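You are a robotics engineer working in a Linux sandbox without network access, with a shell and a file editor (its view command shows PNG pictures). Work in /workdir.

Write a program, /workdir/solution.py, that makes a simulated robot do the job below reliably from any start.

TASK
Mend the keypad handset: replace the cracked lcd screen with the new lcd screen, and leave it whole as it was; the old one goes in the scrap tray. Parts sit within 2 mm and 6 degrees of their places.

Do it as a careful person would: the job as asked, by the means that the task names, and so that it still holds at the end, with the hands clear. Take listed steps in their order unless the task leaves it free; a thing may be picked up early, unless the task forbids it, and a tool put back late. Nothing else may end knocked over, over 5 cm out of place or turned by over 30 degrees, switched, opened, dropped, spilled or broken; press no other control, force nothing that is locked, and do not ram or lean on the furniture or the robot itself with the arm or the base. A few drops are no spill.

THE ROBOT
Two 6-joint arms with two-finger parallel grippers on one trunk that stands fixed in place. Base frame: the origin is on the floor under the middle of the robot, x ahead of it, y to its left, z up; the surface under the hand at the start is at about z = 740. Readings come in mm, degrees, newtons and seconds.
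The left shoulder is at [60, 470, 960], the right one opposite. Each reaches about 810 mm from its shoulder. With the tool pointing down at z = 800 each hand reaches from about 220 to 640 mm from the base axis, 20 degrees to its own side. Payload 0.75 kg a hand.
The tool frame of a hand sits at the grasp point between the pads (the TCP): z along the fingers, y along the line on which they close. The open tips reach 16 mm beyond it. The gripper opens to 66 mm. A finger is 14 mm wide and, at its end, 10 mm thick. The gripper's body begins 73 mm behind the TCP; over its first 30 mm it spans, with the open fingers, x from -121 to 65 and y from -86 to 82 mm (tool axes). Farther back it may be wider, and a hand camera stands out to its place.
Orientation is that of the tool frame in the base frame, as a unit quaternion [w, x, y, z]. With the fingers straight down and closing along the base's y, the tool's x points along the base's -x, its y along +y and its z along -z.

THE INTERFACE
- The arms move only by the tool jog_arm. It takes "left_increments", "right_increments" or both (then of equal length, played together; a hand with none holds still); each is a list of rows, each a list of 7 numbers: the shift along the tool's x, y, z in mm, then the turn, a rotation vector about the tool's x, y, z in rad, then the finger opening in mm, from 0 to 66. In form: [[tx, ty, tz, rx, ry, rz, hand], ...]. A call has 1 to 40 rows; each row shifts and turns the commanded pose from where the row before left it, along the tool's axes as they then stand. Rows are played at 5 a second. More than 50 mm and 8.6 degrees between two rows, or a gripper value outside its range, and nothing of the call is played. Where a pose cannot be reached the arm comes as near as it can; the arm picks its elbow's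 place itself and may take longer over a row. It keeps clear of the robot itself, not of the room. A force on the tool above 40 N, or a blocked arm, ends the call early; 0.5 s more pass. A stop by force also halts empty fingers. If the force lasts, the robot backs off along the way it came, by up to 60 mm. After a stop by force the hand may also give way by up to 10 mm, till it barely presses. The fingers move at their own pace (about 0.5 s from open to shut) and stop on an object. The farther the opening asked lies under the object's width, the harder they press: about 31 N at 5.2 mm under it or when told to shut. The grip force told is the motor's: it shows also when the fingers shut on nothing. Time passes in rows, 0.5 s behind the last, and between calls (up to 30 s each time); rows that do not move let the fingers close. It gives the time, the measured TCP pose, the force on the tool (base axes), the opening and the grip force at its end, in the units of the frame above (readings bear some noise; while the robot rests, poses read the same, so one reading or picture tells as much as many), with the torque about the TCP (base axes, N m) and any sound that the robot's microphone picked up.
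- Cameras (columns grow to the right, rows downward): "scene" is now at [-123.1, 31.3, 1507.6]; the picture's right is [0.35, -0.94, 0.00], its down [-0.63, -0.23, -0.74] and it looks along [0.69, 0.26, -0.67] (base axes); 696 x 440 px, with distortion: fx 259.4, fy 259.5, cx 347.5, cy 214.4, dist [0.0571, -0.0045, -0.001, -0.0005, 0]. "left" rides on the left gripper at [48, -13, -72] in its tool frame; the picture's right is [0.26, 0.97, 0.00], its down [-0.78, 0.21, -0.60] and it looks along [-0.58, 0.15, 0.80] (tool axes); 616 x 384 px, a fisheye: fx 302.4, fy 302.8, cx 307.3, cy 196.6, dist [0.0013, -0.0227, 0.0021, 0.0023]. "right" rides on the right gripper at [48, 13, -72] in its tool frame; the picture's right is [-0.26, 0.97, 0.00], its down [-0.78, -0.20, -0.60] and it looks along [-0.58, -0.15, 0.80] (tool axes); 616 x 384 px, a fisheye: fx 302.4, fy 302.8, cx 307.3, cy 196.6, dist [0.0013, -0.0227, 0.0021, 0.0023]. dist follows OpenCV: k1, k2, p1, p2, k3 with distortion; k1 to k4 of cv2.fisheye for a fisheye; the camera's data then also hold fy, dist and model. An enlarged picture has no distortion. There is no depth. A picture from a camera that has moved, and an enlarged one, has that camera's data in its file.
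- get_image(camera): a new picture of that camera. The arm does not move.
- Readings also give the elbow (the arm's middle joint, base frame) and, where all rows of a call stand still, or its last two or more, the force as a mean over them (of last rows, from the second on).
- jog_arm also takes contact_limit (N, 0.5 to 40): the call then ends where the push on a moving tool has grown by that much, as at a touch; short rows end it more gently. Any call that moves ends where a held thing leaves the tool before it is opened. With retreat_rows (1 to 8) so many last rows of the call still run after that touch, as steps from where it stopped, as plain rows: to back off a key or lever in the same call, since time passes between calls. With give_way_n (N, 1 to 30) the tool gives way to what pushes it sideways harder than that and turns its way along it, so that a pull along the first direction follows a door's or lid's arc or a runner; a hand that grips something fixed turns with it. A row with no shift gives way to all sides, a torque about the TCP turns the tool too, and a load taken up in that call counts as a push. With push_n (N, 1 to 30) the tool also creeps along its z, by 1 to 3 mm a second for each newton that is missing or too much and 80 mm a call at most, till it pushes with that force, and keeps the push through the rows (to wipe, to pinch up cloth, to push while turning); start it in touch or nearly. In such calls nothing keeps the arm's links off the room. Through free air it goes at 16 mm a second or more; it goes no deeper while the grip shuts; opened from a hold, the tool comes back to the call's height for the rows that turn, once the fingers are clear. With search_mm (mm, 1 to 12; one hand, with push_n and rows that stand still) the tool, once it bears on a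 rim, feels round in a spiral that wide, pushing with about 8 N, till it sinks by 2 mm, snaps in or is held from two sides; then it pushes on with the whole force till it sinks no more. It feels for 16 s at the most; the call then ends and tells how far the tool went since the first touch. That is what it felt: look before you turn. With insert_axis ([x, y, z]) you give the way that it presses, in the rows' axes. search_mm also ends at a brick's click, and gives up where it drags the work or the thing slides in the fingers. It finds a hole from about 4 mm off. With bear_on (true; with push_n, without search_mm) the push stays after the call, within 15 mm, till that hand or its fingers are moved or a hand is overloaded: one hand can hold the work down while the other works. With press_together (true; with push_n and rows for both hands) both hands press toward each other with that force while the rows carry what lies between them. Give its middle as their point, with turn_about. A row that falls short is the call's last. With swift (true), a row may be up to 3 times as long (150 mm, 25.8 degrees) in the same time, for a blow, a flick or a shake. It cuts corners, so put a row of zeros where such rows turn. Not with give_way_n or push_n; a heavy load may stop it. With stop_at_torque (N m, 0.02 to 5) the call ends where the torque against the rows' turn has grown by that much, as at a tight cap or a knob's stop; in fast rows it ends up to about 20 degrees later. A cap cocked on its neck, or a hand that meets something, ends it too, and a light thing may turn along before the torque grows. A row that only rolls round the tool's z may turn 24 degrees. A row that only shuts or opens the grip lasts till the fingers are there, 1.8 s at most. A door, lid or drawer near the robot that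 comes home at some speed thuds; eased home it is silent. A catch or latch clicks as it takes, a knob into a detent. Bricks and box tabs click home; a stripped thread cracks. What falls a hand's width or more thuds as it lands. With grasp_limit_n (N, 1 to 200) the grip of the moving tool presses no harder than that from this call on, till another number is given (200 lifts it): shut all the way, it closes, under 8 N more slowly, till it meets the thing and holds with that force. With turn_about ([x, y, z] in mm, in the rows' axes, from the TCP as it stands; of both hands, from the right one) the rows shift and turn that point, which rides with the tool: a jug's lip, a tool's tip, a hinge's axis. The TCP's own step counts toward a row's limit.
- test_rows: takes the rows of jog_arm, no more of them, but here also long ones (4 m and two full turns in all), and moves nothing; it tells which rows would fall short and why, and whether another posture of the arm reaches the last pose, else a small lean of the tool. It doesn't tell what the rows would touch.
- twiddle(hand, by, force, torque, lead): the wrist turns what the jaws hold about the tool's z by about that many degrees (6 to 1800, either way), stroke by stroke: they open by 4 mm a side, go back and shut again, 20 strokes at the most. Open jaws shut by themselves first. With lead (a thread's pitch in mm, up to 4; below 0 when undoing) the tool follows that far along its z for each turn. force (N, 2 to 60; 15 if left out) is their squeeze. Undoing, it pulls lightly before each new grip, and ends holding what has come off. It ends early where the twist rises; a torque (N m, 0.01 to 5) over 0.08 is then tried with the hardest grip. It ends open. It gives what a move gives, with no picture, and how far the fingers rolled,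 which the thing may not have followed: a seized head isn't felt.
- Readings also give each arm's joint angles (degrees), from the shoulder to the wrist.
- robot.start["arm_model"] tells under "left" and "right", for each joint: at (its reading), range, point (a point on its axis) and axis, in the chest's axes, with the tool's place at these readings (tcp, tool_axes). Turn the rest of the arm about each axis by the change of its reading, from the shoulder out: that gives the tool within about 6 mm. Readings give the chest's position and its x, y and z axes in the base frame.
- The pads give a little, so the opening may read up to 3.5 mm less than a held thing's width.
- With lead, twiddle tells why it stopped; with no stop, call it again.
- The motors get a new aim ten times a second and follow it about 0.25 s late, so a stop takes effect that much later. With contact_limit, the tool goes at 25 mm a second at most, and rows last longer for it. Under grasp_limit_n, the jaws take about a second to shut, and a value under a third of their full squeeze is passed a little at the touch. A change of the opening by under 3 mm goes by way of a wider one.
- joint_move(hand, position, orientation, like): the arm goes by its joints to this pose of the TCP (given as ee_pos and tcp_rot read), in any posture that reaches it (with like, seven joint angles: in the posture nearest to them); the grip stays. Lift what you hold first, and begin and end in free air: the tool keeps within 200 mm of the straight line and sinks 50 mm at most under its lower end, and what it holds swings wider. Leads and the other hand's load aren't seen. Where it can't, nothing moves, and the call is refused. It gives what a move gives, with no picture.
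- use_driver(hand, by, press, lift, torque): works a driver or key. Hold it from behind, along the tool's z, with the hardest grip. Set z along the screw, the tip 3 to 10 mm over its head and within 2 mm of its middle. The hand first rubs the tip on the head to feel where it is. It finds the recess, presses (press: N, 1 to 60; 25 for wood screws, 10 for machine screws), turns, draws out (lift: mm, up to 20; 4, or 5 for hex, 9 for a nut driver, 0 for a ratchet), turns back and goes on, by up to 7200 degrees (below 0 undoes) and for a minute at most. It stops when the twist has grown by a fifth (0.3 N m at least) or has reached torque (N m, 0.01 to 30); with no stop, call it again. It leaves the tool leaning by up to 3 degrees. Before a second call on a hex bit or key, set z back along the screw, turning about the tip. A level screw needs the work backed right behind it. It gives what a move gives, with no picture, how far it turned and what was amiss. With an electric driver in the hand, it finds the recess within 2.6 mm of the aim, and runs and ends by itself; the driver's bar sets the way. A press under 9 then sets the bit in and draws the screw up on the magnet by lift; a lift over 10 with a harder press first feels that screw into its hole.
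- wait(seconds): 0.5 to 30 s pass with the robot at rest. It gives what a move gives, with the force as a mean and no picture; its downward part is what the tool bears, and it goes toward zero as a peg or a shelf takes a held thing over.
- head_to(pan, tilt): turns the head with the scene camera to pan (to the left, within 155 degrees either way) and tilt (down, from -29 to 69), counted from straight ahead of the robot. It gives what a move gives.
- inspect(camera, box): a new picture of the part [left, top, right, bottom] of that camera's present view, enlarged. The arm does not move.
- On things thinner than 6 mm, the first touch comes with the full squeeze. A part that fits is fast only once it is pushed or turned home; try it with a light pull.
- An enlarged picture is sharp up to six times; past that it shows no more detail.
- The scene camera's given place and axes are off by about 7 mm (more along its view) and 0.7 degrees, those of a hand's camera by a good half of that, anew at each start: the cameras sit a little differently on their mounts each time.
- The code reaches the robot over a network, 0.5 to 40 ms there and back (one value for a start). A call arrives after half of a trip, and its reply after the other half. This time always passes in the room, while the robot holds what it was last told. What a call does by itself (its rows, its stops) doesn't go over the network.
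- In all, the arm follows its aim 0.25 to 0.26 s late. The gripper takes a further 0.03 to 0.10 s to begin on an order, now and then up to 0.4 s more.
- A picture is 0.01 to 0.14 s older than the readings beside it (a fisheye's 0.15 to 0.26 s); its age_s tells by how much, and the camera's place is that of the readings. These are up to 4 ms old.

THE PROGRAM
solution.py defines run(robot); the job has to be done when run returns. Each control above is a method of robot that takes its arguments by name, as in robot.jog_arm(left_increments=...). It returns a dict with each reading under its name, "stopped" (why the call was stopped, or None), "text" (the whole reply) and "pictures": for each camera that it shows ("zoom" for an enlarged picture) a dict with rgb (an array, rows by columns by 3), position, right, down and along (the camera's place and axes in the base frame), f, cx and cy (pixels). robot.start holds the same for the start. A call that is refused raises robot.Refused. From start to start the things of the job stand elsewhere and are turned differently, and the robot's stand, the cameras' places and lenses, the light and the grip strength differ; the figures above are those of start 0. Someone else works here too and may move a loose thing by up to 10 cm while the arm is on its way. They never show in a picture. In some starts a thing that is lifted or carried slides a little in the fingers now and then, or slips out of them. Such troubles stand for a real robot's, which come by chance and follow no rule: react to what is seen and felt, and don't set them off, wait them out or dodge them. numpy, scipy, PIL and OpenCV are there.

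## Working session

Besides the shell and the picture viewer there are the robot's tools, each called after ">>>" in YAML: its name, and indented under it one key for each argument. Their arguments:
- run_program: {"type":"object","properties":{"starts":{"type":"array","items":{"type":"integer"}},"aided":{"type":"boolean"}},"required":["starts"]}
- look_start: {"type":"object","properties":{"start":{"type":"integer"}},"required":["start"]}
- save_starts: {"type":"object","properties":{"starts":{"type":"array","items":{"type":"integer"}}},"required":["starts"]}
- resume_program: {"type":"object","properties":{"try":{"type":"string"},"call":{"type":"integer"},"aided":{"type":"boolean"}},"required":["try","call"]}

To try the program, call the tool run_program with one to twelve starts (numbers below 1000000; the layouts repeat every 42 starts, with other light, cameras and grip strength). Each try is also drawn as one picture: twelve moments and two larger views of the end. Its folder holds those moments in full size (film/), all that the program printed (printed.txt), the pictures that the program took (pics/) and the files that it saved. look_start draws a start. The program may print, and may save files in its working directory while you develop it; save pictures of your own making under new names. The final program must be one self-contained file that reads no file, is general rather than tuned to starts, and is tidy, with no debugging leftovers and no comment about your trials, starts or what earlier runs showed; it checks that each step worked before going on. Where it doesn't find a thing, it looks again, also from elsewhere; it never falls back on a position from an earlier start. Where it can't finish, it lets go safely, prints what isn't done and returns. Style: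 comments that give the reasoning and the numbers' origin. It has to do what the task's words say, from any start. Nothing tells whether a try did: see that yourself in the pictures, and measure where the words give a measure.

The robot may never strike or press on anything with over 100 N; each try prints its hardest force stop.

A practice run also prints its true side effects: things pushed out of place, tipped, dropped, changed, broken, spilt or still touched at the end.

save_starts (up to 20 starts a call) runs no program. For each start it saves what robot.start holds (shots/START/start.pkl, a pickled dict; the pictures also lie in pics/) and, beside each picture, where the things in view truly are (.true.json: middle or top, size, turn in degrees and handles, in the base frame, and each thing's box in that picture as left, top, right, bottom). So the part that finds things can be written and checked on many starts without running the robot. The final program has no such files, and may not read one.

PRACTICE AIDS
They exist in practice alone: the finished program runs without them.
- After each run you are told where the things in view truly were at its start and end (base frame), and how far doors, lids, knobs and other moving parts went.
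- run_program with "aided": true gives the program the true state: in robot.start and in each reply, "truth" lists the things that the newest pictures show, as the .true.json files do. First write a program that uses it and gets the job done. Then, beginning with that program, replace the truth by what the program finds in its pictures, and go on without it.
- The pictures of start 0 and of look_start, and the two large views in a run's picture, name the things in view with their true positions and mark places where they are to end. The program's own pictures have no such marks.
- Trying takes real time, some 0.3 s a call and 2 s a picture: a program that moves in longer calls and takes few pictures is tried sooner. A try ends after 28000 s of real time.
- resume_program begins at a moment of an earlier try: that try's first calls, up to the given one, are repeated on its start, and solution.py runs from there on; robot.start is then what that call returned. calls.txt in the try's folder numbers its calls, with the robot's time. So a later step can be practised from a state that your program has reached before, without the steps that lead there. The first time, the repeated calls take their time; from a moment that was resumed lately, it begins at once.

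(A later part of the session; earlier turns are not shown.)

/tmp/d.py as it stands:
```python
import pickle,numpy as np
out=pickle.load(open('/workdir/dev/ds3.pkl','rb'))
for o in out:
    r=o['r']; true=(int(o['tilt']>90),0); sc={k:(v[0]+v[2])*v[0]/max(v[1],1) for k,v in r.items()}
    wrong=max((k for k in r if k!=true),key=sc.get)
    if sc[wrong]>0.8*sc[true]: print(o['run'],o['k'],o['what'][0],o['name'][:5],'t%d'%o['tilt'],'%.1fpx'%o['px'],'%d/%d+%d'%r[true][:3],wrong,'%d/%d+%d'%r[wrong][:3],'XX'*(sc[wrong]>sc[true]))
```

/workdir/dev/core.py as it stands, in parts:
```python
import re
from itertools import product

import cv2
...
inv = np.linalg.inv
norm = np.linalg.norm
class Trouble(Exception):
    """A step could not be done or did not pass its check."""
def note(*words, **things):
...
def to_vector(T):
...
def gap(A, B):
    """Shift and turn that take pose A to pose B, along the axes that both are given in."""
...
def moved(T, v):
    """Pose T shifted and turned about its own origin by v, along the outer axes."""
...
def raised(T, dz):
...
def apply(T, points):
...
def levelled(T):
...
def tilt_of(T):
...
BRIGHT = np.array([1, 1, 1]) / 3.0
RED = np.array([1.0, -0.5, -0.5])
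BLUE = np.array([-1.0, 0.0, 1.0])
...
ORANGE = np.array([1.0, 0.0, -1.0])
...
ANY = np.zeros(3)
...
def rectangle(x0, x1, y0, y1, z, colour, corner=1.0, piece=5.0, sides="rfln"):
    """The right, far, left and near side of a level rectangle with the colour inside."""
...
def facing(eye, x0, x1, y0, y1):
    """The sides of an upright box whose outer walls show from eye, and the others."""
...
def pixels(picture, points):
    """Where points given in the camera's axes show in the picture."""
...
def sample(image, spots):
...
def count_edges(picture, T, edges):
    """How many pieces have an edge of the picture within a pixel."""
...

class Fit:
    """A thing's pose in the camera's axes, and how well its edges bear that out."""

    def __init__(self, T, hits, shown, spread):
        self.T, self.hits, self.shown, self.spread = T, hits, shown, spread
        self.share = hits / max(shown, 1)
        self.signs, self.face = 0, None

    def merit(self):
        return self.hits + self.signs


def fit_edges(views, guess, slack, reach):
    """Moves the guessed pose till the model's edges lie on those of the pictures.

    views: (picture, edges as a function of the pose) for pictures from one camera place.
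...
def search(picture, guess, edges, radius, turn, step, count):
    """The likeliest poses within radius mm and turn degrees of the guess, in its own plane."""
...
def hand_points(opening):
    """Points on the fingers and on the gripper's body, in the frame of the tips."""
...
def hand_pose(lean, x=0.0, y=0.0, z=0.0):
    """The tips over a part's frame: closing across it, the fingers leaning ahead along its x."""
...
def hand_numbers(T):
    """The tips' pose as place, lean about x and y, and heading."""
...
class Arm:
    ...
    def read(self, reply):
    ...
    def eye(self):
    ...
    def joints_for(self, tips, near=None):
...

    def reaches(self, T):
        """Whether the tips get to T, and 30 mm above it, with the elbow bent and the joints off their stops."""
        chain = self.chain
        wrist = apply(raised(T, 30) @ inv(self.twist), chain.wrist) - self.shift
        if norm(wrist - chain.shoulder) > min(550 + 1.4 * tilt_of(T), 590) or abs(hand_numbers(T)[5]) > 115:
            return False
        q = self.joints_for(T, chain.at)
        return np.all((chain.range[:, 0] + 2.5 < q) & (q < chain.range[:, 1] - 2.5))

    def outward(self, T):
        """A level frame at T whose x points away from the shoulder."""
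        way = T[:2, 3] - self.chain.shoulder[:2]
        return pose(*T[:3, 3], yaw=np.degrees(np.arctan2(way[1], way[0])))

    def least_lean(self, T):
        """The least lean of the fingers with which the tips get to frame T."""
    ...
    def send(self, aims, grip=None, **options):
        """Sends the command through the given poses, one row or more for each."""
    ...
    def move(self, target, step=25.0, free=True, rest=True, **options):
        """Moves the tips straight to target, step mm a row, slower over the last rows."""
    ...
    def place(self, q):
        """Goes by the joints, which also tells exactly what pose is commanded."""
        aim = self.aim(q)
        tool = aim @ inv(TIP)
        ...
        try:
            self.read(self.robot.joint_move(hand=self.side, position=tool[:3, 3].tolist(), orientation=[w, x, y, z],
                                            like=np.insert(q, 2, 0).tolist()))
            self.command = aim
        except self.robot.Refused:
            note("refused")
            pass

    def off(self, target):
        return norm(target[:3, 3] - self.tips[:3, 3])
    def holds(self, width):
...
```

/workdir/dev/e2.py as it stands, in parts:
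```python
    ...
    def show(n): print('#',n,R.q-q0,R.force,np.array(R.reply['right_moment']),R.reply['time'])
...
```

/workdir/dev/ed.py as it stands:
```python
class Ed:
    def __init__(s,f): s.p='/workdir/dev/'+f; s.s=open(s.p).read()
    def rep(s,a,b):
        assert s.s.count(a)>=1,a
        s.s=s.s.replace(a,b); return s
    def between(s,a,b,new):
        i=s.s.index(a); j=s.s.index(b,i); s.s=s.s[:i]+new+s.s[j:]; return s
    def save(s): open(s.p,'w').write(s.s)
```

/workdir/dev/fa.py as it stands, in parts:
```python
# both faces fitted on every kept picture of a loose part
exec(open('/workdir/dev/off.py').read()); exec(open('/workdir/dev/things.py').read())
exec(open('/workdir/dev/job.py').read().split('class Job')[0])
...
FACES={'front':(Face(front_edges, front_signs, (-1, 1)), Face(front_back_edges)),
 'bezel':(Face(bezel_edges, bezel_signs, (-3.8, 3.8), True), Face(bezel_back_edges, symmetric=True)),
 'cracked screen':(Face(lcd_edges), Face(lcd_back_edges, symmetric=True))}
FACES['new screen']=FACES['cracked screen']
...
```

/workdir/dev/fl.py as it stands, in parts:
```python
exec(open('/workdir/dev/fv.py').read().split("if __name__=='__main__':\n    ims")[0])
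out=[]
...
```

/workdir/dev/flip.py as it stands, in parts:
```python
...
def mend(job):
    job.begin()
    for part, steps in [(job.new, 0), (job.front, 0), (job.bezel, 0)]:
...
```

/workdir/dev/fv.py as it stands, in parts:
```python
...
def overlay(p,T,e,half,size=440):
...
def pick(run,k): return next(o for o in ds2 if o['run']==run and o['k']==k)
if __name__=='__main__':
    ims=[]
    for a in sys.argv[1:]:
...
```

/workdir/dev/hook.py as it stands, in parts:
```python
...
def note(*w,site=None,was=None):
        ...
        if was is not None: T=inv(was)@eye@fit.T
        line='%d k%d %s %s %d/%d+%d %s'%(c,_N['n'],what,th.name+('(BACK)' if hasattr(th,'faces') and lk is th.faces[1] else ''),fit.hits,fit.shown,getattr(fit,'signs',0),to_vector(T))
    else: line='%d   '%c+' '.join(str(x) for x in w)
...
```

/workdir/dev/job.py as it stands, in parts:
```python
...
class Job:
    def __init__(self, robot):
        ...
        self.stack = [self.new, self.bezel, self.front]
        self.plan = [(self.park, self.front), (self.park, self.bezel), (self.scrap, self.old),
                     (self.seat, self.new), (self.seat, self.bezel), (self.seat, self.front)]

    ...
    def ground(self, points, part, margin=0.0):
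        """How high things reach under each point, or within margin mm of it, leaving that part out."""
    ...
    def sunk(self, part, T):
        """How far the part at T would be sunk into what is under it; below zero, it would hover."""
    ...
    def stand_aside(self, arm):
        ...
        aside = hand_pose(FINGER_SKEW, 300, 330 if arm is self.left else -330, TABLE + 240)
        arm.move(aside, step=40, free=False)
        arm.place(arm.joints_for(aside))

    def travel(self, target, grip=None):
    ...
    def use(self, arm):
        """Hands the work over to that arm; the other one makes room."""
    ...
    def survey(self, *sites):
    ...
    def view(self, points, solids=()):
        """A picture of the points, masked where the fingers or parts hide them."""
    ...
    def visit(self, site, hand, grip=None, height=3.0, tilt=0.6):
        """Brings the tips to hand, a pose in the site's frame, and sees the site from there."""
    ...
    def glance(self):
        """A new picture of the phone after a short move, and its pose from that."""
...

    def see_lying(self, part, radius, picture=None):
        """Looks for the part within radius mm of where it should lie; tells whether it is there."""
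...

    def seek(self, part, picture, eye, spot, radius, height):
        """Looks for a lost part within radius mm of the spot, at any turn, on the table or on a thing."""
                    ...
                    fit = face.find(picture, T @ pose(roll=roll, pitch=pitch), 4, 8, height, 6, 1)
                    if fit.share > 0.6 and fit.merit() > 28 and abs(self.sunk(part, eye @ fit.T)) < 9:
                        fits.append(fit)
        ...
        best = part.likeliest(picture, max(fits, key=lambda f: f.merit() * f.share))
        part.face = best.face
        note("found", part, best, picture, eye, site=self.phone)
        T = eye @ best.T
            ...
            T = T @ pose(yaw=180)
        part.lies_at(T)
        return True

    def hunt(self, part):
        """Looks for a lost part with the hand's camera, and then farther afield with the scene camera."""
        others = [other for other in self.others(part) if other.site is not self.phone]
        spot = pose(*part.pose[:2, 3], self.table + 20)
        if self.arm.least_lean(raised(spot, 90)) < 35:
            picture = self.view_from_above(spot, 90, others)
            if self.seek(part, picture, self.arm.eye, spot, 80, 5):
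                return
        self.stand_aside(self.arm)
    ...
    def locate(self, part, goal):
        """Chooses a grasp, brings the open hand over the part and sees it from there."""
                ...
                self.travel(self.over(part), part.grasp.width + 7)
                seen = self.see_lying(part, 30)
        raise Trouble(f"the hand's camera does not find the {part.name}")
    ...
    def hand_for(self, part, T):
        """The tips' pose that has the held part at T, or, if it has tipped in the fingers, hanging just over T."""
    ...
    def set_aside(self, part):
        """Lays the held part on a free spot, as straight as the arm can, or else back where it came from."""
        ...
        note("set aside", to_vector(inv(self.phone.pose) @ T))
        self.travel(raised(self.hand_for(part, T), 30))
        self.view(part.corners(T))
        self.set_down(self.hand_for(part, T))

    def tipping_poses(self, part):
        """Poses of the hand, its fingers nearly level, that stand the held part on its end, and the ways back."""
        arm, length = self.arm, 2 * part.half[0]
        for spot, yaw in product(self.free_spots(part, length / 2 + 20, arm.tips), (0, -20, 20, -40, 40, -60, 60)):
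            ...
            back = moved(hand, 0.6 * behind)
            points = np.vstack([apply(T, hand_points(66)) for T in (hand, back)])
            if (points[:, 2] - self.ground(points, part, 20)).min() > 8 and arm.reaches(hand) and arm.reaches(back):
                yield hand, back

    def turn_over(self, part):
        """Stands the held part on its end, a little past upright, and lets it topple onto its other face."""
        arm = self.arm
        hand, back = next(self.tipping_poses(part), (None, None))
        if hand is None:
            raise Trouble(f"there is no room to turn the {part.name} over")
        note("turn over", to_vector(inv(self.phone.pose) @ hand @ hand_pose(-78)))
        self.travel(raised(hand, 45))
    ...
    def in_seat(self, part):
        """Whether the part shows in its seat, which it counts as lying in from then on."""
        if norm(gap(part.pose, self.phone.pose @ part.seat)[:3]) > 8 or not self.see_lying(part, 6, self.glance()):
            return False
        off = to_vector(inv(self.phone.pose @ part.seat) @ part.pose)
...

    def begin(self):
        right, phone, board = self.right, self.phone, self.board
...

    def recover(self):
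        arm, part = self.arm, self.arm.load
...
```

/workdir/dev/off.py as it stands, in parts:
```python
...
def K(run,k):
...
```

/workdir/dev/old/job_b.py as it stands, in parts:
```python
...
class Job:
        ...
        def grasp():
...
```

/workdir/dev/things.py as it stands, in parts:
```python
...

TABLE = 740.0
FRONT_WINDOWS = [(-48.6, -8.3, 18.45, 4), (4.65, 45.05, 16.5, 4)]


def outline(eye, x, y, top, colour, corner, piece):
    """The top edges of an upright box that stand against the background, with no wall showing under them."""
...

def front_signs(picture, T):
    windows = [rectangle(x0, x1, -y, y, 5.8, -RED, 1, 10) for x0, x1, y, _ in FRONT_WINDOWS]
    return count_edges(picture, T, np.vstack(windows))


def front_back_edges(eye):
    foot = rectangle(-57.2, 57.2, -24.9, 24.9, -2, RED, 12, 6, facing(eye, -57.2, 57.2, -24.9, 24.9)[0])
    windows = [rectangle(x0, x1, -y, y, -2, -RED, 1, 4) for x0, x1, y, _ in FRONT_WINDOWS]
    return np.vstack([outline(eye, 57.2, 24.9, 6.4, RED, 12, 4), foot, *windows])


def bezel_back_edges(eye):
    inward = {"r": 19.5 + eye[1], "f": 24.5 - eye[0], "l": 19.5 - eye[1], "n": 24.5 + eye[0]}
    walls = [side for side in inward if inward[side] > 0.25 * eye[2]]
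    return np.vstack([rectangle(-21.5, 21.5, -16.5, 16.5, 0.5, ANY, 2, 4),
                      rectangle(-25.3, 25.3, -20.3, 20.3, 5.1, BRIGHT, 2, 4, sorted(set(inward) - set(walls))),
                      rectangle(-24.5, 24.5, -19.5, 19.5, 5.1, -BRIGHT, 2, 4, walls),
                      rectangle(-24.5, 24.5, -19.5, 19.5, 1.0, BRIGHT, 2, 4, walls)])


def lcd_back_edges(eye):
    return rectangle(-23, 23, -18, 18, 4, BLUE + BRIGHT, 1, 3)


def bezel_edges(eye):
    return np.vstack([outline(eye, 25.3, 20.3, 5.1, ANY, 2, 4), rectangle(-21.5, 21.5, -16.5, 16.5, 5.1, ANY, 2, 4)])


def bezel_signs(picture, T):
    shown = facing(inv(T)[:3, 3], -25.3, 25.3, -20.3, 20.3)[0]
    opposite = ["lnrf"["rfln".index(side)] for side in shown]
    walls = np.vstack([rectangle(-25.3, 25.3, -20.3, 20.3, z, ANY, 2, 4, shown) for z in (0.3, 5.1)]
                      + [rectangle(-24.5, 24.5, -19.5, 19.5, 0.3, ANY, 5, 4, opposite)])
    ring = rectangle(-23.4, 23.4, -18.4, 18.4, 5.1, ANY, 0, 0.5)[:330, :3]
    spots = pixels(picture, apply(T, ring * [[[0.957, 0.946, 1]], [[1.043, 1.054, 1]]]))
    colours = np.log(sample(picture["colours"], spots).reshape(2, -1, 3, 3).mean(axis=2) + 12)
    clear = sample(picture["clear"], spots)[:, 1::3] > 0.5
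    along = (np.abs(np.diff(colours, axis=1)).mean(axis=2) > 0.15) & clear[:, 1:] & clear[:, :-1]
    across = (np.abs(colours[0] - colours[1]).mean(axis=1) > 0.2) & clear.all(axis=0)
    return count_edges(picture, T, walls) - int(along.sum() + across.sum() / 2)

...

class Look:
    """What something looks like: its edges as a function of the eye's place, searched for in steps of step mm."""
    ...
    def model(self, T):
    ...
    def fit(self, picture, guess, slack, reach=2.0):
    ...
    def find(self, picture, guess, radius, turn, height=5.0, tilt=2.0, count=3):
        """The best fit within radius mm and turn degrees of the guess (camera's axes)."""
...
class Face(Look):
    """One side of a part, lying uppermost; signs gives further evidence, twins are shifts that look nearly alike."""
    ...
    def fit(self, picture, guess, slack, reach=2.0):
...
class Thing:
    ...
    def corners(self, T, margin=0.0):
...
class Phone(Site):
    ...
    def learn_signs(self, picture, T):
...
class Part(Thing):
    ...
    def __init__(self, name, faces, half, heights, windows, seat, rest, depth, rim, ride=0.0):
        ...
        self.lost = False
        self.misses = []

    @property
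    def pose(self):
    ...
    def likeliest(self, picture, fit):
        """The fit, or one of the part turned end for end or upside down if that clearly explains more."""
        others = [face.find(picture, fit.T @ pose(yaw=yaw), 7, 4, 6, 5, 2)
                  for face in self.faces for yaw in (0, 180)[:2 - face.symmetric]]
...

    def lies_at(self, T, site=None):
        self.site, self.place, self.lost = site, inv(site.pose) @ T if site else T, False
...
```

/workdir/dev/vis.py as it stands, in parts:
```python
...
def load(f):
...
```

```bash
cd /workdir; sed -i "s/'XX'\*(sc\[wrong\]>sc\[true\])/'XX'*int(sc[wrong]>sc[true])/" /tmp/d.py; python3 /tmp/d.py | awk '{print}' | cut -c1-80 | head -90
```

```text
032:9 25 f crack t0 2.0px 61/61+0 (1, 0) 52/52+0 
033:7 52 l bezel t5 7.9px 44/67+-12 (1, 0) 52/95+0 XX
033:9 25 f crack t0 2.0px 61/61+0 (1, 0) 52/52+0 
033:9 26 l crack t0 3.8px 60/61+0 (1, 0) 52/52+0 
036:42 46 f bezel t0 2.1px 52/67+11 (1, 0) 67/85+0 XX
038:86 27 f crack t20 1.4px 60/61+0 (1, 0) 52/52+0 
038:88 38 s new s t0 1.9px 61/61+0 (1, 0) 52/52+0 
038:88 39 f new s t0 1.4px 55/61+0 (1, 0) 52/52+0 XX
038:88 42 l new s t0 3.7px 32/39+0 (1, 0) 28/28+0 XX
038:88 44 l new s t0 3.0px 41/53+0 (1, 0) 35/39+0 
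038:94 19 l bezel t0 3.8px 62/67+-5 (1, 0) 65/95+0 
038:94 29 s new s t0 1.6px 22/22+0 (1, 0) 23/23+0 XX
038:94 30 f new s t0 1.4px 57/61+0 (1, 0) 48/52+0 
039:87 35 f crack t0 1.4px 65/71+0 (1, 0) 52/52+0 
039:87 52 l new s t11 7.4px 51/68+0 (1, 0) 40/52+0 
039:89 21 f front t180 2.0px 86/119+0 (0, 0) 64/99+16 
039:89 41 l crack t26 3.9px 64/71+0 (1, 0) 50/52+0 
039:89 42 l crack t26 3.5px 61/61+0 (1, 0) 51/52+0 
039:91 26 f crack t0 1.9px 71/71+0 (0, 180) 65/71+0 
039:93 28 f crack t3 2.1px 37/37+0 (1, 0) 37/38+0 
039:93 38 f new s t0 1.9px 57/61+0 (1, 0) 52/52+0 
039:93 75 f front t180 1.9px 96/122+0 (0, 180) 74/93+23 XX
039:93 76 l front t180 3.1px 103/132+0 (0, 0) 79/112+24 
039:93 79 f front t180 1.9px 108/130+0 (0, 0) 84/108+25 
039:95 25 f crack t0 1.4px 65/71+0 (1, 0) 52/52+0 
039:95 37 f new s t25 1.9px 45/52+0 (1, 0) 43/45+0 XX
039:95 38 l new s t25 3.6px 56/61+0 (0, 180) 53/61+0 
039:95 39 l new s t25 3.6px 66/71+0 (0, 180) 63/71+0 
039:95 104 l bezel t5 6.7px 37/67+-19 (1, 0) 50/95+0 XX
039:95 213 f bezel t5 2.2px 56/67+18 (1, 0) 70/85+0 
041:0 22 s front t180 3.1px 98/118+0 (0, 0) 78/92+22 XX
041:0 24 s front t180 3.0px 84/114+0 (0, 0) 83/88+25 XX
041:0 26 s front t180 2.9px 84/105+0 (0, 0) 42/43+19 
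041:0 28 f front t180 1.9px 114/124+0 (0, 0) 82/97+24 
041:1 26 s front t180 3.3px 82/116+0 (0, 180) 62/90+18 
041:1 28 s front t180 3.2px 84/113+0 (0, 180) 45/48+11 
041:1 30 f front t180 2.0px 94/124+0 (0, 180) 70/97+24 
```

```bash
cd /workdir; cat > /tmp/e.py <<'E'
exec(open('/workdir/dev/fa.py').read().split("if __name__")[0])
out=pickle.load(open('/workdir/dev/ds3.pkl','rb'))
def tints(p,T,pts):
    sp=pixels(p,apply(T,pts)); return np.log(sample(p['colours'],sp)+12), sample(p['clear'],sp)>.5
for o in out:
    if o['name']!='front': continue
    p=K(o['run'],o['k'])['pic']; s=[]
    for key in [(0,0),(0,180)][:1+(o['tilt']>90)]:
        T=o['r'][key][3]
        pts=np.array([[(x,sd*y,5.8) for x in np.linspace(-45,45,16) for sd in (-1,1)] for y in (19.4,20.4,21.4,22.4,23.4)])
        c,ok=tints(p,T,pts); ok=ok.all(0)
        s.append([int((ok&(np.ptp(c[:n].mean(2),axis=0)>th)).sum()) for n,th in ((4,.1),(4,.2),(5,.2),(5,.3))]+[int(ok.sum())])
    print(o['run'],o['k'],'t%d'%o['tilt'],s)
E
python3 /tmp/e.py
```

```text
039:85 10 t172 [[25, 16, 20, 16, 32], [21, 16, 16, 16, 32]]
039:85 11 t172 [[32, 30, 31, 26, 32], [32, 31, 31, 28, 32]]
039:85 12 t172 [[25, 17, 19, 17, 26], [26, 24, 25, 22, 27]]
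039:85 13 t172 [[32, 31, 31, 27, 32], [32, 29, 29, 28, 32]]
039:89 8 t20 [[2, 0, 0, 0, 27]]
039:89 9 t20 [[0, 0, 0, 0, 26]]
039:89 10 t20 [[2, 0, 2, 1, 32]]
039:89 11 t20 [[0, 0, 0, 0, 32]]
039:89 21 t180 [[32, 21, 21, 19, 32], [26, 12, 30, 21, 32]]
039:89 22 t180 [[32, 32, 32, 32, 32], [32, 31, 31, 29, 32]]
039:93 9 t18 [[2, 0, 0, 0, 26]]
039:93 10 t18 [[3, 0, 0, 0, 32]]
039:93 11 t18 [[1, 0, 0, 0, 32]]
039:93 12 t18 [[0, 0, 0, 0, 32]]
039:93 69 t29 [[7, 5, 5, 2, 32]]
039:93 70 t29 [[2, 0, 0, 0, 29]]
039:93 71 t29 [[2, 1, 2, 1, 32]]
039:93 72 t31 [[4, 2, 3, 2, 32]]
039:93 75 t180 [[21, 16, 28, 20, 32], [22, 22, 22, 21, 32]]
039:93 76 t180 [[32, 31, 31, 20, 32], [28, 23, 29, 25, 32]]
039:93 77 t180 [[32, 32, 32, 30, 32], [32, 32, 32, 30, 32]]
039:93 78 t180 [[32, 30, 32, 29, 32], [31, 31, 31, 29, 32]]
039:93 79 t180 [[32, 29, 29, 17, 32], [32, 27, 27, 23, 32]]
041:0 22 t180 [[32, 23, 32, 26, 32], [23, 22, 22, 22, 31]]
041:0 23 t180 [[31, 17, 22, 17, 32], [31, 23, 23, 22, 32]]
041:0 24 t180 [[30, 21, 23, 20, 32], [32, 29, 32, 32, 32]]
041:0 25 t180 [[30, 18, 22, 15, 32], [30, 23, 24, 22, 32]]
041:0 26 t180 [[22, 19, 19, 18, 28], [32, 31, 32, 32, 32]]
041:0 27 t180 [[30, 16, 20, 16, 32], [32, 22, 28, 19, 32]]
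041:0 28 t180 [[29, 21, 32, 32, 32], [25, 23, 23, 22, 32]]
041:1 24 t180 [[32, 25, 32, 29, 32], [26, 21, 21, 16, 32]]
041:1 25 t180 [[32, 30, 31, 26, 32], [25, 20, 29, 21, 32]]
041:1 26 t180 [[29, 23, 29, 23, 32], [30, 20, 21, 16, 32]]
041:1 27 t180 [[32, 32, 32, 29, 32], [30, 23, 32, 29, 32]]
041:1 28 t180 [[32, 29, 32, 29, 32], [32, 32, 32, 31, 32]]
041:1 29 t180 [[30, 28, 29, 28, 30], [31, 29, 31, 29, 31]]
041:1 30 t180 [[30, 17, 27, 20, 32], [23, 19, 19, 15, 32]]
```

```bash
cd /workdir; cat > dev/fw.py <<'E'
exec(open('/workdir/dev/fv.py').read().split("if __name__=='__main__':\n    ims")[0])
out=pickle.load(open('/workdir/dev/ds3.pkl','rb')); ims=[]
for a in sys.argv[1:]:
    run,k=a.split('/'); o=next(o for o in out if o['run']==run and o['k']==int(k)); p=K(run,int(k))['pic']
    for key in [(0,0),(1,0)]:
        h,s,g,T=o['r'][key]; im=overlay(p,T,FACES[o['name']][key[0]].model(T),68 if o['name']=='front' else 40,330)
        cv2.putText(im,'%s %s %d/%d+%d'%(a,key,h,s,g),(3,14),0,.45,(255,255,0),1); ims.append(im)
show(ims,4)
E
python3 dev/fw.py 036:42/46 033:7/52 039:95/104 038:94/19 039:95/213 033:7/53
```

```text
(no output)
```

View /tmp/m.png

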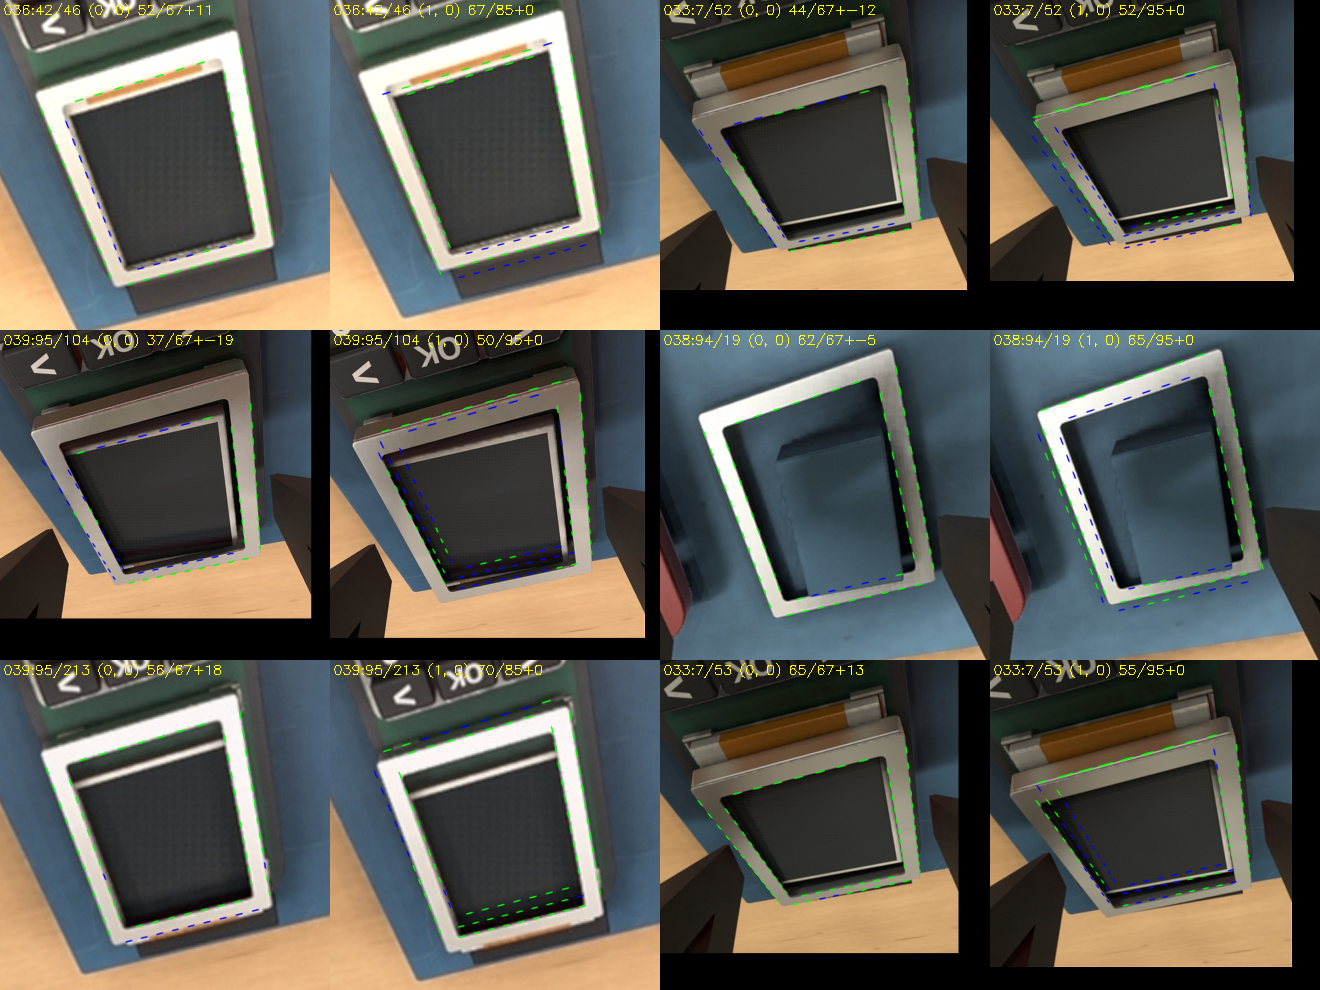

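```bash
cd /workdir; python3 - <<'E'
import sys; sys.path.insert(0,'dev')
from ed import Ed
Ed('core.py').rep('''class Fit:
''','''def contrasts(picture, T, here, there, colour):
    """How much stronger the colour is at each point here than at its mate there, where both are in clear view."""
    spots = pixels(picture, apply(T, [here, there]))
    levels = np.log(sample(picture["colours"], spots) + 12) @ colour
    return (levels[0] - levels[1])[sample(picture["clear"], spots).min(axis=0) > 0.5]


class Fit:
''').save()
e=Ed('things.py')
e.between('def front_signs','class Look','''def front_signs(picture, T):
    windows = [rectangle(x0, x1, -y, y, 5.8, -RED, 1, 10) for x0, x1, y, _ in FRONT_WINDOWS]
    plate = np.array(list(product(np.linspace(-45, 45, 16), (-20.7, -19.4, 19.4, 20.7), [5.8])))
    stripes = np.abs(contrasts(picture, T, plate, plate * [1, 1.08, 1], BRIGHT)) > 0.12
    return count_edges(picture, T, np.vstack(windows)) - int(stripes.sum())


def front_back_edges(eye):
    foot = rectangle(-57.2, 57.2, -24.9, 24.9, -2, RED, 12, 6, facing(eye, -57.2, 57.2, -24.9, 24.9)[0])
    windows = [rectangle(x0, x1, -y, y, -2, -RED, 1, 4) for x0, x1, y, _ in FRONT_WINDOWS]
    return np.vstack([outline(eye, 57.2, 24.9, 6.4, RED, 12, 4), foot, *windows])


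def bezel_edges(eye):
    return np.vstack([outline(eye, 25.3, 20.3, 5.1, ANY, 2, 4), rectangle(-21.5, 21.5, -16.5, 16.5, 5.1, ANY, 2, 4)])


def bezel_signs(picture, T):
    shown = facing(inv(T)[:3, 3], -25.3, 25.3, -20.3, 20.3)[0]
    opposite = ["lnrf"["rfln".index(side)] for side in shown]
    walls = np.vstack([rectangle(-25.3, 25.3, -20.3, 20.3, z, ANY, 2, 4, shown) for z in (0.3, 5.1)]
                      + [rectangle(-24.5, 24.5, -19.5, 19.5, 0.3, ANY, 5, 4, opposite)])
    ring = rectangle(-23.4, 23.4, -18.4, 18.4, 5.1, ANY, 0, 0.5)[:330, :3]
    spots = pixels(picture, apply(T, ring * [[[0.957, 0.946, 1]], [[1.043, 1.054, 1]]]))
    colours = np.log(sample(picture["colours"], spots).reshape(2, -1, 3, 3).mean(axis=2) + 12)
    clear = sample(picture["clear"], spots)[:, 1::3] > 0.5
    along = (np.abs(np.diff(colours, axis=1)).mean(axis=2) > 0.15) & clear[:, 1:] & clear[:, :-1]
    across = (np.abs(colours[0] - colours[1]).mean(axis=1) > 0.2) & clear.all(axis=0)
    return count_edges(picture, T, walls) - int(along.sum() + across.sum() / 2)


def bezel_inner_walls(eye):
    inward = (19.5 + eye[1], 24.5 - eye[0], 19.5 - eye[1], 24.5 + eye[0])
    return [side for side, way in zip("rfln", inward) if way >= min(0.25 * eye[2], max(inward))]


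def bezel_back_edges(eye):
    walls = bezel_inner_walls(eye)
    return np.vstack([rectangle(-21.5, 21.5, -16.5, 16.5, 0.5, ANY, 2, 4),
                      rectangle(-25.3, 25.3, -20.3, 20.3, 5.1, BRIGHT, 2, 4, [s for s in "rfln" if s not in walls]),
                      rectangle(-24.5, 24.5, -19.5, 19.5, 5.1, -BRIGHT, 2, 4, walls),
                      rectangle(-24.5, 24.5, -19.5, 19.5, 1.0, BRIGHT, 2, 4, walls)])


def bezel_back_signs(picture, T):
    wall = rectangle(-24.5, 24.5, -19.5, 19.5, 3.0, ANY, 3, 2, bezel_inner_walls(inv(T)[:3, 3]))[:, :3]
    shaded = contrasts(picture, T, wall * [0.94, 0.925, 0.33], wall, BRIGHT) > 0.15
    return int(shaded.sum() / 3 - (~shaded).sum())


def lcd_edges(eye):
    return np.vstack([outline(eye, 23, 18, 4, BRIGHT, 4, 4),
                      rectangle(-18.1, 21.9, -16.5, 16.5, 4, -BRIGHT, 1, 4),
                      rectangle(-23, -19, -12, 12, 4, ORANGE, 0.7, 4, "rfl")])


def lcd_signs(picture, T):
    strip = np.array(list(product((-22, -21, -20), (-9, 9), [4])))
    orange = contrasts(picture, T, strip, strip * [1, 15 / 9, 1], ORANGE) > 0.4
    return int(orange.sum() - 2 * (~orange).sum())


def lcd_back_edges(eye):
    return rectangle(-23, 23, -18, 18, 4, BLUE + BRIGHT, 1, 3)


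def lcd_back_signs(picture, T):
    rim = rectangle(-22.2, 22.2, -17.2, 17.2, 4, ANY, 1, 3)[:, :3]
    return -int((contrasts(picture, T, rim, rim * [0.7, 0.7, 1], BRIGHT) > 0.3).sum())


''').save()
Ed('job.py').rep('Face(bezel_back_edges, symmetric=True)','Face(bezel_back_edges, bezel_back_signs, (), True)').rep('Face(lcd_edges), Face(lcd_back_edges, symmetric=True)','Face(lcd_edges, lcd_signs), Face(lcd_back_edges, lcd_back_signs, (), True)').save()
Ed('fa.py').rep('Face(bezel_back_edges, symmetric=True)','Face(bezel_back_edges, bezel_back_signs, (), True)').rep('Face(lcd_edges), Face(lcd_back_edges, symmetric=True)','Face(lcd_edges, lcd_signs), Face(lcd_back_edges, lcd_back_signs, (), True)').save()
E
python3 dev/fl.py; python3 /tmp/d.py; python3 - <<'E'
import pickle,numpy as np
out=pickle.load(open('/workdir/dev/ds3.pkl','rb'))
for n in ('front','bezel','crack','new s'):
  for b in (0,1):
    s=sorted(o['r'][b,0][2] for o in out if o['name'].startswith(n) and int(o['tilt']>90)==b)
    print(n,b,s[:12],s[len(s)//2:][:1])
E
```

```text
033:7 52 l bezel t5 7.9px 44/67+-12 (1, 0) 47/95+6 XX
036:42 46 f bezel t0 2.1px 52/67+11 (1, 0) 67/85+5 XX
038:88 42 l new s t0 3.7px 32/39+-6 (0, 180) 31/42+-6 
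038:88 207 l bezel t0 6.7px 50/64+2 (1, 0) 52/95+11 
038:94 18 f bezel t0 2.0px 63/67+8 (1, 0) 67/85+5 
038:94 19 l bezel t0 3.8px 62/67+-5 (1, 0) 65/95+12 
039:95 104 l bezel t5 6.7px 37/67+-19 (1, 0) 40/95+8 XX
039:95 213 f bezel t5 2.2px 56/67+18 (1, 0) 70/85+4 
041:0 24 s front t180 3.0px 84/114+0 (0, 0) 83/88+-14 XX
front 0 [11, 15, 18, 18, 18, 19, 20, 21, 21, 22, 22, 22] [20]
front 1 [0, 0, 0, 0, 0, 0, 0, 0, 0, 0, 0, 0] [0]
bezel 0 [-19, -16, -13, -12, -10, -5, -3, -3, -1, 0, 0, 0] [17]
bezel 1 [5, 5, 5, 5, 5, 12, 12, 12, 12, 12, 12, 12] [12]
crack 0 [-12, -3, 6, 6, 6, 6, 6, 6, 6, 6, 6, 6] [6]
crack 1 [0, 0, 0, 0] [0]
new s 0 [-6, 0, 6, 6, 6, 6, 6, 6, 6, 6, 6, 6] [6]
new s 1 [] []
```

```bash
cd /workdir; python3 - <<'E'
import sys; sys.path.insert(0,'dev')
from ed import Ed
e=Ed('things.py')
e.rep('''    shaded = contrasts(picture, T, wall * [0.94, 0.925, 0.33], wall, BRIGHT) > 0.15
    return int(shaded.sum() / 3 - (~shaded).sum())''','''    flange_and_rim = np.vstack([wall * [0.94, 0.925, 0.33], wall * [1.016, 1.02, 1.7]])
    shaded = contrasts(picture, T, flange_and_rim, np.vstack([wall, wall]), BRIGHT) > 0.15
    return int(shaded.sum() / 8 - (~shaded).sum())''').rep('- int(stripes.sum())','- int(1.5 * stripes.sum())').save()
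E
python3 dev/fl.py; python3 /tmp/d.py; python3 - <<'E'
import pickle,numpy as np
out=pickle.load(open('/workdir/dev/ds3.pkl','rb'))
print([(o['r'][1,0][:3],o['r'][0,0][:3]) for o in out if o['name']=='bezel' and o['tilt']>90])
print([(o['run'],o['k'],o['r'][0,0][:3]) for o in out if o['name'][-6:]=='screen' and o['tilt']<90 and o['r'][0,0][2]<6])
E
```

```text
036:42 46 f bezel t0 2.1px 52/67+11 (1, 0) 67/85+-14 
038:88 42 l new s t0 3.7px 32/39+-6 (0, 180) 31/42+-6 
039:95 104 l bezel t5 6.7px 37/67+-19 (1, 0) 40/95+0 XX
039:95 213 f bezel t5 2.2px 56/67+18 (1, 0) 70/85+2 
[((80, np.int64(85), 4), (47, np.int64(55), -13)), ((83, np.int64(95), 9), (38, np.int64(55), -13)), ((82, np.int64(95), 9), (50, np.int64(55), -5)), ((82, np.int64(95), 9), (31, np.int64(55), -4)), ((83, np.int64(95), 9), (45, np.int64(55), 1)), ((77, np.int64(95), 9), (35, np.int64(55), -13)), ((85, np.int64(85), 4), (37, np.int64(55), 20)), ((95, np.int64(95), 9), (36, np.int64(55), -13)), ((85, np.int64(85), 4), (55, np.int64(67), -34)), ((89, np.int64(95), 9), (38, np.int64(55), -18)), ((85, np.int64(85), 4), (59, np.int64(67), -41)), ((90, np.int64(95), 9), (47, np.int64(64), -39)), ((85, np.int64(85), 4), (59, np.int64(67), -28)), ((95, np.int64(95), 9), (55, np.int64(55), -29))]
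[('038:88', 42, (32, np.int64(39), -6)), ('038:94', 29, (22, np.int64(22), 0)), ('039:95', 28, (68, np.int64(68), -12)), ('039:95', 29, (55, np.int64(62), -3))]
```

```bash
cd /workdir; python3 dev/fw.py 039:95/28 039:95/29 038:88/42 038:94/29
```

```text
(no output)
```

View /tmp/m.png

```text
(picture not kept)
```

```bash
cd /workdir; sed -i 's/ORANGE) > 0.4/ORANGE) > 0.15/' dev/things.py; grep -n "ORANGE) >" dev/things.py; python3 dev/fl.py; python3 /tmp/d.py; python3 - <<'E'
import pickle,numpy as np
out=pickle.load(open('/workdir/dev/ds3.pkl','rb'))
L=[o for o in out if o['name'][-6:]=='screen' and o['tilt']<90]
print([(o['run'],o['k'],o['r'][0,0][2]) for o in L if o['r'][0,0][2]<6])
print(sorted(o['r'][0,180][2] for o in L)[-12:])
E
```

```text
100:    orange = contrasts(picture, T, strip, strip * [1, 15 / 9, 1], ORANGE) > 0.15
036:42 46 f bezel t0 2.1px 52/67+11 (1, 0) 67/85+-14 
038:88 42 l new s t0 3.7px 31/38+-3 (0, 180) 31/42+-6 
039:95 104 l bezel t5 6.7px 37/67+-19 (1, 0) 40/95+0 XX
039:95 213 f bezel t5 2.2px 56/67+18 (1, 0) 70/85+2 
[('038:88', 42, -3), ('038:94', 29, 0), ('039:95', 28, -6)]
[-9, -9, -9, -6, -6, -6, -6, -3, -3, -3, -3, 0]
```

```bash
cd /workdir; cat runs/03[1-7]_*/notes.txt | grep -E " (lying|found) " | python3 -c "
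import sys,re,collections
R=collections.defaultdict(list)
for l in sys.stdin:
    m=re.search(r'(lying|found) (.*?) (\d+)/(\d+)\+(-?\d+)',l)
    h,s,g=map(int,m.groups()[2:])
    if h>=.6*s and h+g>=25: R[m[1],m[2]].append((round((h+g)/s,2),h,s,g))
for k,v in R.items(): print(k,len(v),sorted(v)[:5])
"
```

```text
('lying', 'new screen') 316 [(0.76, 54, 71, 0), (0.76, 54, 71, 0), (0.82, 58, 71, 0), (0.82, 58, 71, 0), (0.82, 58, 71, 0)]
('lying', 'front') 301 [(0.68, 61, 90, 0), (0.68, 63, 92, 0), (0.7, 62, 89, 0), (0.71, 63, 89, 0), (0.71, 63, 89, 0)]
('lying', 'bezel') 406 [(0.46, 55, 67, -24), (0.55, 53, 67, -16), (0.55, 54, 67, -17), (0.57, 55, 67, -17), (0.6, 59, 67, -19)]
('lying', 'cracked screen') 41 [(0.97, 69, 71, 0), (0.97, 69, 71, 0), (0.98, 60, 61, 0), (1.0, 61, 61, 0), (1.0, 61, 61, 0)]
('found', 'bezel') 11 [(0.87, 80, 92, 0), (0.94, 52, 67, 11), (0.96, 63, 67, 1), (1.13, 67, 67, 9), (1.24, 67, 67, 16)]
('found', 'cracked screen') 2 [(1.0, 61, 61, 0), (1.0, 61, 61, 0)]
```

```bash
cd /workdir; cp dev/job.py dev/old/job_h.py; cp dev/core.py dev/old/core_h.py; cp dev/things.py dev/old/things_h.py; python3 - <<'E'
import sys; sys.path.insert(0,'dev')
from ed import Ed
c=Ed('core.py')
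c.rep('import re\n','import re\nfrom contextlib import suppress\n')
c.between('    def reaches(self, T):','    def outward','''    def reaches(self, T, margin=2.5):
        """Whether the tips get to T, and 30 mm above it, with the elbow bent and the joints off their stops."""
        chain = self.chain
        wrist = apply(raised(T, 30) @ inv(self.twist), chain.wrist) - self.shift
        if norm(wrist - chain.shoulder) > min(550 + 1.4 * tilt_of(T), 590) or abs(hand_numbers(T)[5]) > 115:
            return False
        q = self.joints_for(T, chain.at)
        return np.all((chain.range[:, 0] + margin < q) & (q < chain.range[:, 1] - margin))

''')
c.rep('''        try:
            self.read(self.robot.joint_move(hand=self.side, position=tool[:3, 3].tolist(), orientation=[w, x, y, z],
                                            like=np.insert(q, 2, 0).tolist()))
            self.command = aim
        except self.robot.Refused:
            note("refused")
            pass
''','''        with suppress(self.robot.Refused):
            self.read(self.robot.joint_move(hand=self.side, position=tool[:3, 3].tolist(), orientation=[w, x, y, z],
                                            like=np.insert(q, 2, 0).tolist()))
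            self.command = aim
''')
c.rep('''        return self.hits + self.signs
''','''        return self.hits + self.signs

    def score(self):
        """For comparing fits of models with more or fewer pieces."""
        return self.merit() * self.share
''')
c.save()
t=Ed('things.py')
t.between('        others = [face.find','    def lies_at','''        others = [face.find(picture, fit.T @ pose(z=z, yaw=yaw), 7, 4, 4, 4, 2)
                  for face in self.faces for yaw in (0, 180)[:2 - face.symmetric] for z in (0, -5, 5)]
        return max([fit] + others, key=lambda f: f.score() * (1.2 if f.face is self.faces[0] else 1) + 3 * (f is fit))

''')
t.rep("        self.misses = []\n","        self.misses, self.hunts, self.turns = [], 0, 0\n")
t.save()
j=Ed('job.py')
j.rep('''        self.plan = [(self.park, self.front), (self.park, self.bezel), (self.scrap, self.old),
''','''        self.plan = [(self.find, self.new), (self.park, self.front), (self.park, self.bezel), (self.scrap, self.old),
''')
j.rep('''        arm.move(aside, step=40, free=False)
        arm.place(arm.joints_for(aside))
''','''        with suppress(Trouble):
            arm.move(aside, step=40, free=False)
        arm.place(arm.joints_for(aside, arm.chain.at))
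''')
j.between('    def see_lying','    def seek','''    def see_lying(self, part, radius, picture=None, doubt=False):
        """Tells whether the part lies within radius mm of where it should; in doubt, also which way round."""
        eye = self.arm.eye
        picture = picture or self.view(part.corners(part.pose, radius))
        best = Fit(None, 0, 0, None)
        trials = [(z, 0, 0) for z in (0, -5, 5, -10, 10)] + [(0, 0, 12), (0, 0, -12), (0, 12, 0), (0, -12, 0)]
        for z, roll, pitch in trials:
            guess = inv(eye) @ raised(part.pose, z) @ pose(roll=roll, pitch=pitch)
            best = max(part.face.find(picture, guess, radius, radius, 3, 4, 3), best, key=Fit.merit)
            if best.share > 0.75 and best.merit() > 40:
                break
        if doubt and best.hits > 25:
            best = part.likeliest(picture, best)
        note("lying", part, best, picture, eye, site=self.phone)
        if best.share < 0.6 or best.merit() < 25:
            part.site, part.place, part.lost = None, part.pose, True
        else:
            part.face = best.face
            part.lies_at(eye @ best.T, part.site if norm(gap(part.pose, eye @ best.T)[:3]) < 20 else None)
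        return not part.lost

''')
j.between('                    if fit.share > 0.6 and fit.merit() > 28','        part.face = best.face\n        note("found"','''                    if fit.share > 0.55 and fit.hits > 28 and abs(self.sunk(part, eye @ fit.T)) < 9:
                        fits.append(fit)
        best = part.likeliest(picture, max(fits, key=Fit.score)) if fits else fit
        if not fits or best.share < 0.65 or best.merit() < max(28, 0.65 * best.shown):
            note("seek", part, best, picture, eye, site=self.phone)
            return False
''')
j.rep('''        spot = pose(*part.pose[:2, 3], self.table + 20)
''','''        spot = pose(*part.pose[:2, 3], self.table + 20)
        if part.hunts:
            spot = spot @ pose(yaw=140 * part.hunts) @ pose(70, yaw=-140 * part.hunts)
        part.hunts += 1
''')
j.rep("        part.lies_at(T)\n        return True\n","        part.lies_at(T)\n        part.hunts = 0\n        return True\n")
j.rep("seen = self.see_lying(part, 30)","seen = self.see_lying(part, 30, doubt=not part.site)")
j.rep('''        self.travel(raised(self.hand_for(part, T), 30))
        self.view(part.corners(T))
''','''        self.travel(raised(self.hand_for(part, T), 30))
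        try:
            self.view(part.corners(T))
        except Trouble:
            if not self.arm.holds(part.grasp.width):
                raise
''')
j.between('            points = np.vstack([apply(T, hand_points(66))','    def turn_over','''            points = np.vstack([apply(T, hand_points(66)) for T in (hand, back)])
            clear = points[:, 0].min() > BODY and (points[:, 2] - self.ground(points, part, 20)).min() > 8
            if clear and all(arm.reaches(T, 12) for T in (hand, back, raised(back, 50), raised(hand, 45))):
                yield hand, back

''')
j.rep('''        hand, back = next(self.tipping_poses(part), (None, None))
        if hand is None:
            raise Trouble(f"there is no room to turn the {part.name} over")
''','''        poses = list(islice(self.tipping_poses(part), 1 + 7 * part.turns))
        if not poses:
            raise Trouble(f"there is no room to turn the {part.name} over")
        hand, back = poses[-1]
        part.turns += 1
''')
j.rep('''        if norm(gap(part.pose, self.phone.pose @ part.seat)[:3]) > 8 or not self.see_lying(part, 6, self.glance()):
''','''        far = norm(gap(part.pose, self.phone.pose @ part.seat)[:3]) > 8
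        if far or part.flipped or not self.see_lying(part, 6, self.glance()):
''')
j.between('    def begin','    def recover','''    def find(self, part):
        right, phone, board = self.right, self.phone, self.board
        self.stand_aside(self.left)
        self.survey(*self.sites)
        for other in (self.front, self.bezel, self.old):
            other.lies_at(phone.pose @ other.seat, phone)
        part.lies_at(board.pose @ part.rest, board)
        spotted = phone.pose
        self.use(right)
        lean = right.least_lean(phone.pose @ part.seat)
        picture = self.visit(phone, hand_pose(lean, 0, 0, 32), 60)
        phone.learn_signs(picture, inv(right.eye) @ phone.pose)
        error = (phone.pose[:3, 3] - spotted[:3, 3]).clip(-20, 20)
        self.scene_error += error
        for site in (board, self.tray):
            site.pose = moved(site.pose, error)
        note("lean", lean, to_vector(right.twist), self.scene_error)
        self.locate(part, self.reaches_seat)
        if part.site:
            board.pose, part.place = levelled(part.pose) @ inv(part.rest), part.rest

''')
i=j.s.index('    def recover')
j.s=j.s[:i]+'''    def recover(self, afresh=False):
        arm, part = self.arm, self.arm.load
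        if part and not arm.holds(part.grasp.width):
            part.lies_at(arm.tips @ part.held)
            part.lost, arm.load = True, None
        with suppress(Trouble):
            if not arm.load:
                arm.send([raised(arm.command, 3)] * 2, min(arm.opening + 8, 66))
            arm.send([raised(arm.command, height) for height in (8, 20, 30, 30)])
        arm.place(arm.q)
        if afresh:
            self.stand_aside(arm)
            if arm.load:
                arm.load.grasp.direct = False

    def mend(self):
        troubles = running = 0
        while self.plan:
            step, part = self.plan[0]
            note("=====", step.__name__, part.name)
            try:
                if running:
                    self.recover(afresh=running % 4 == 0)
                step(part)
                self.plan.pop(0)
                running = 0
            except (Trouble, self.robot.Refused) as trouble:
                note("TROUBLE", trouble)
                troubles, running = troubles + 1, running + 1
                if troubles > 30 or running > 14:
                    raise

    def withdraw(self):
        """Lays down what is still held and takes the hand away."""
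        for attempt in range(3):
            with suppress(Trouble):
                if self.arm.load:
                    self.recover(afresh=attempt > 0)
                if self.arm.load:
                    self.set_aside(self.arm.load)
        self.stand_aside(self.arm)


def run(robot):
    job = Job(robot)
    for stage in (job.mend, job.withdraw):
        try:
            stage()
        except Exception as trouble:
            note(traceback.format_exc() if not isinstance(trouble, Trouble) else "")
            print(f"Stopped, because {trouble}.")
    for step, part in job.plan:
        print(f"Not done: {step.__name__} the {part.name}.")
'''
j.save()
Ed('core.py').rep('from itertools import product','from itertools import islice, product').save()
Ed('things.py').rep('TABLE = 740.0\n','TABLE = 740.0\nBODY = 180.0\n').save()
Ed('flip.py').rep('job.begin()','job.find(job.new)').save()
E
grep -h "out of reach" runs/041_*/notes.txt | cut -c1-330; dev/mk.sh dev/hook.py dev/drop.py
```

```text
53      >> right hand out of reach, approached as far as the arm can: row 20 (row 20: joint 6 at its end (1 is at the shoulder); short by 2.0 mm and 3.0 degrees)
53   TROUBLE the right arm was stopped: out of reach
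57      >> right hand out of reach, approached as far as the arm can: row 4 (row 4: the arm would meet the robot's body; short by 6.0 mm and 0.0 degrees)
57   TROUBLE the right arm was stopped: out of reach
```

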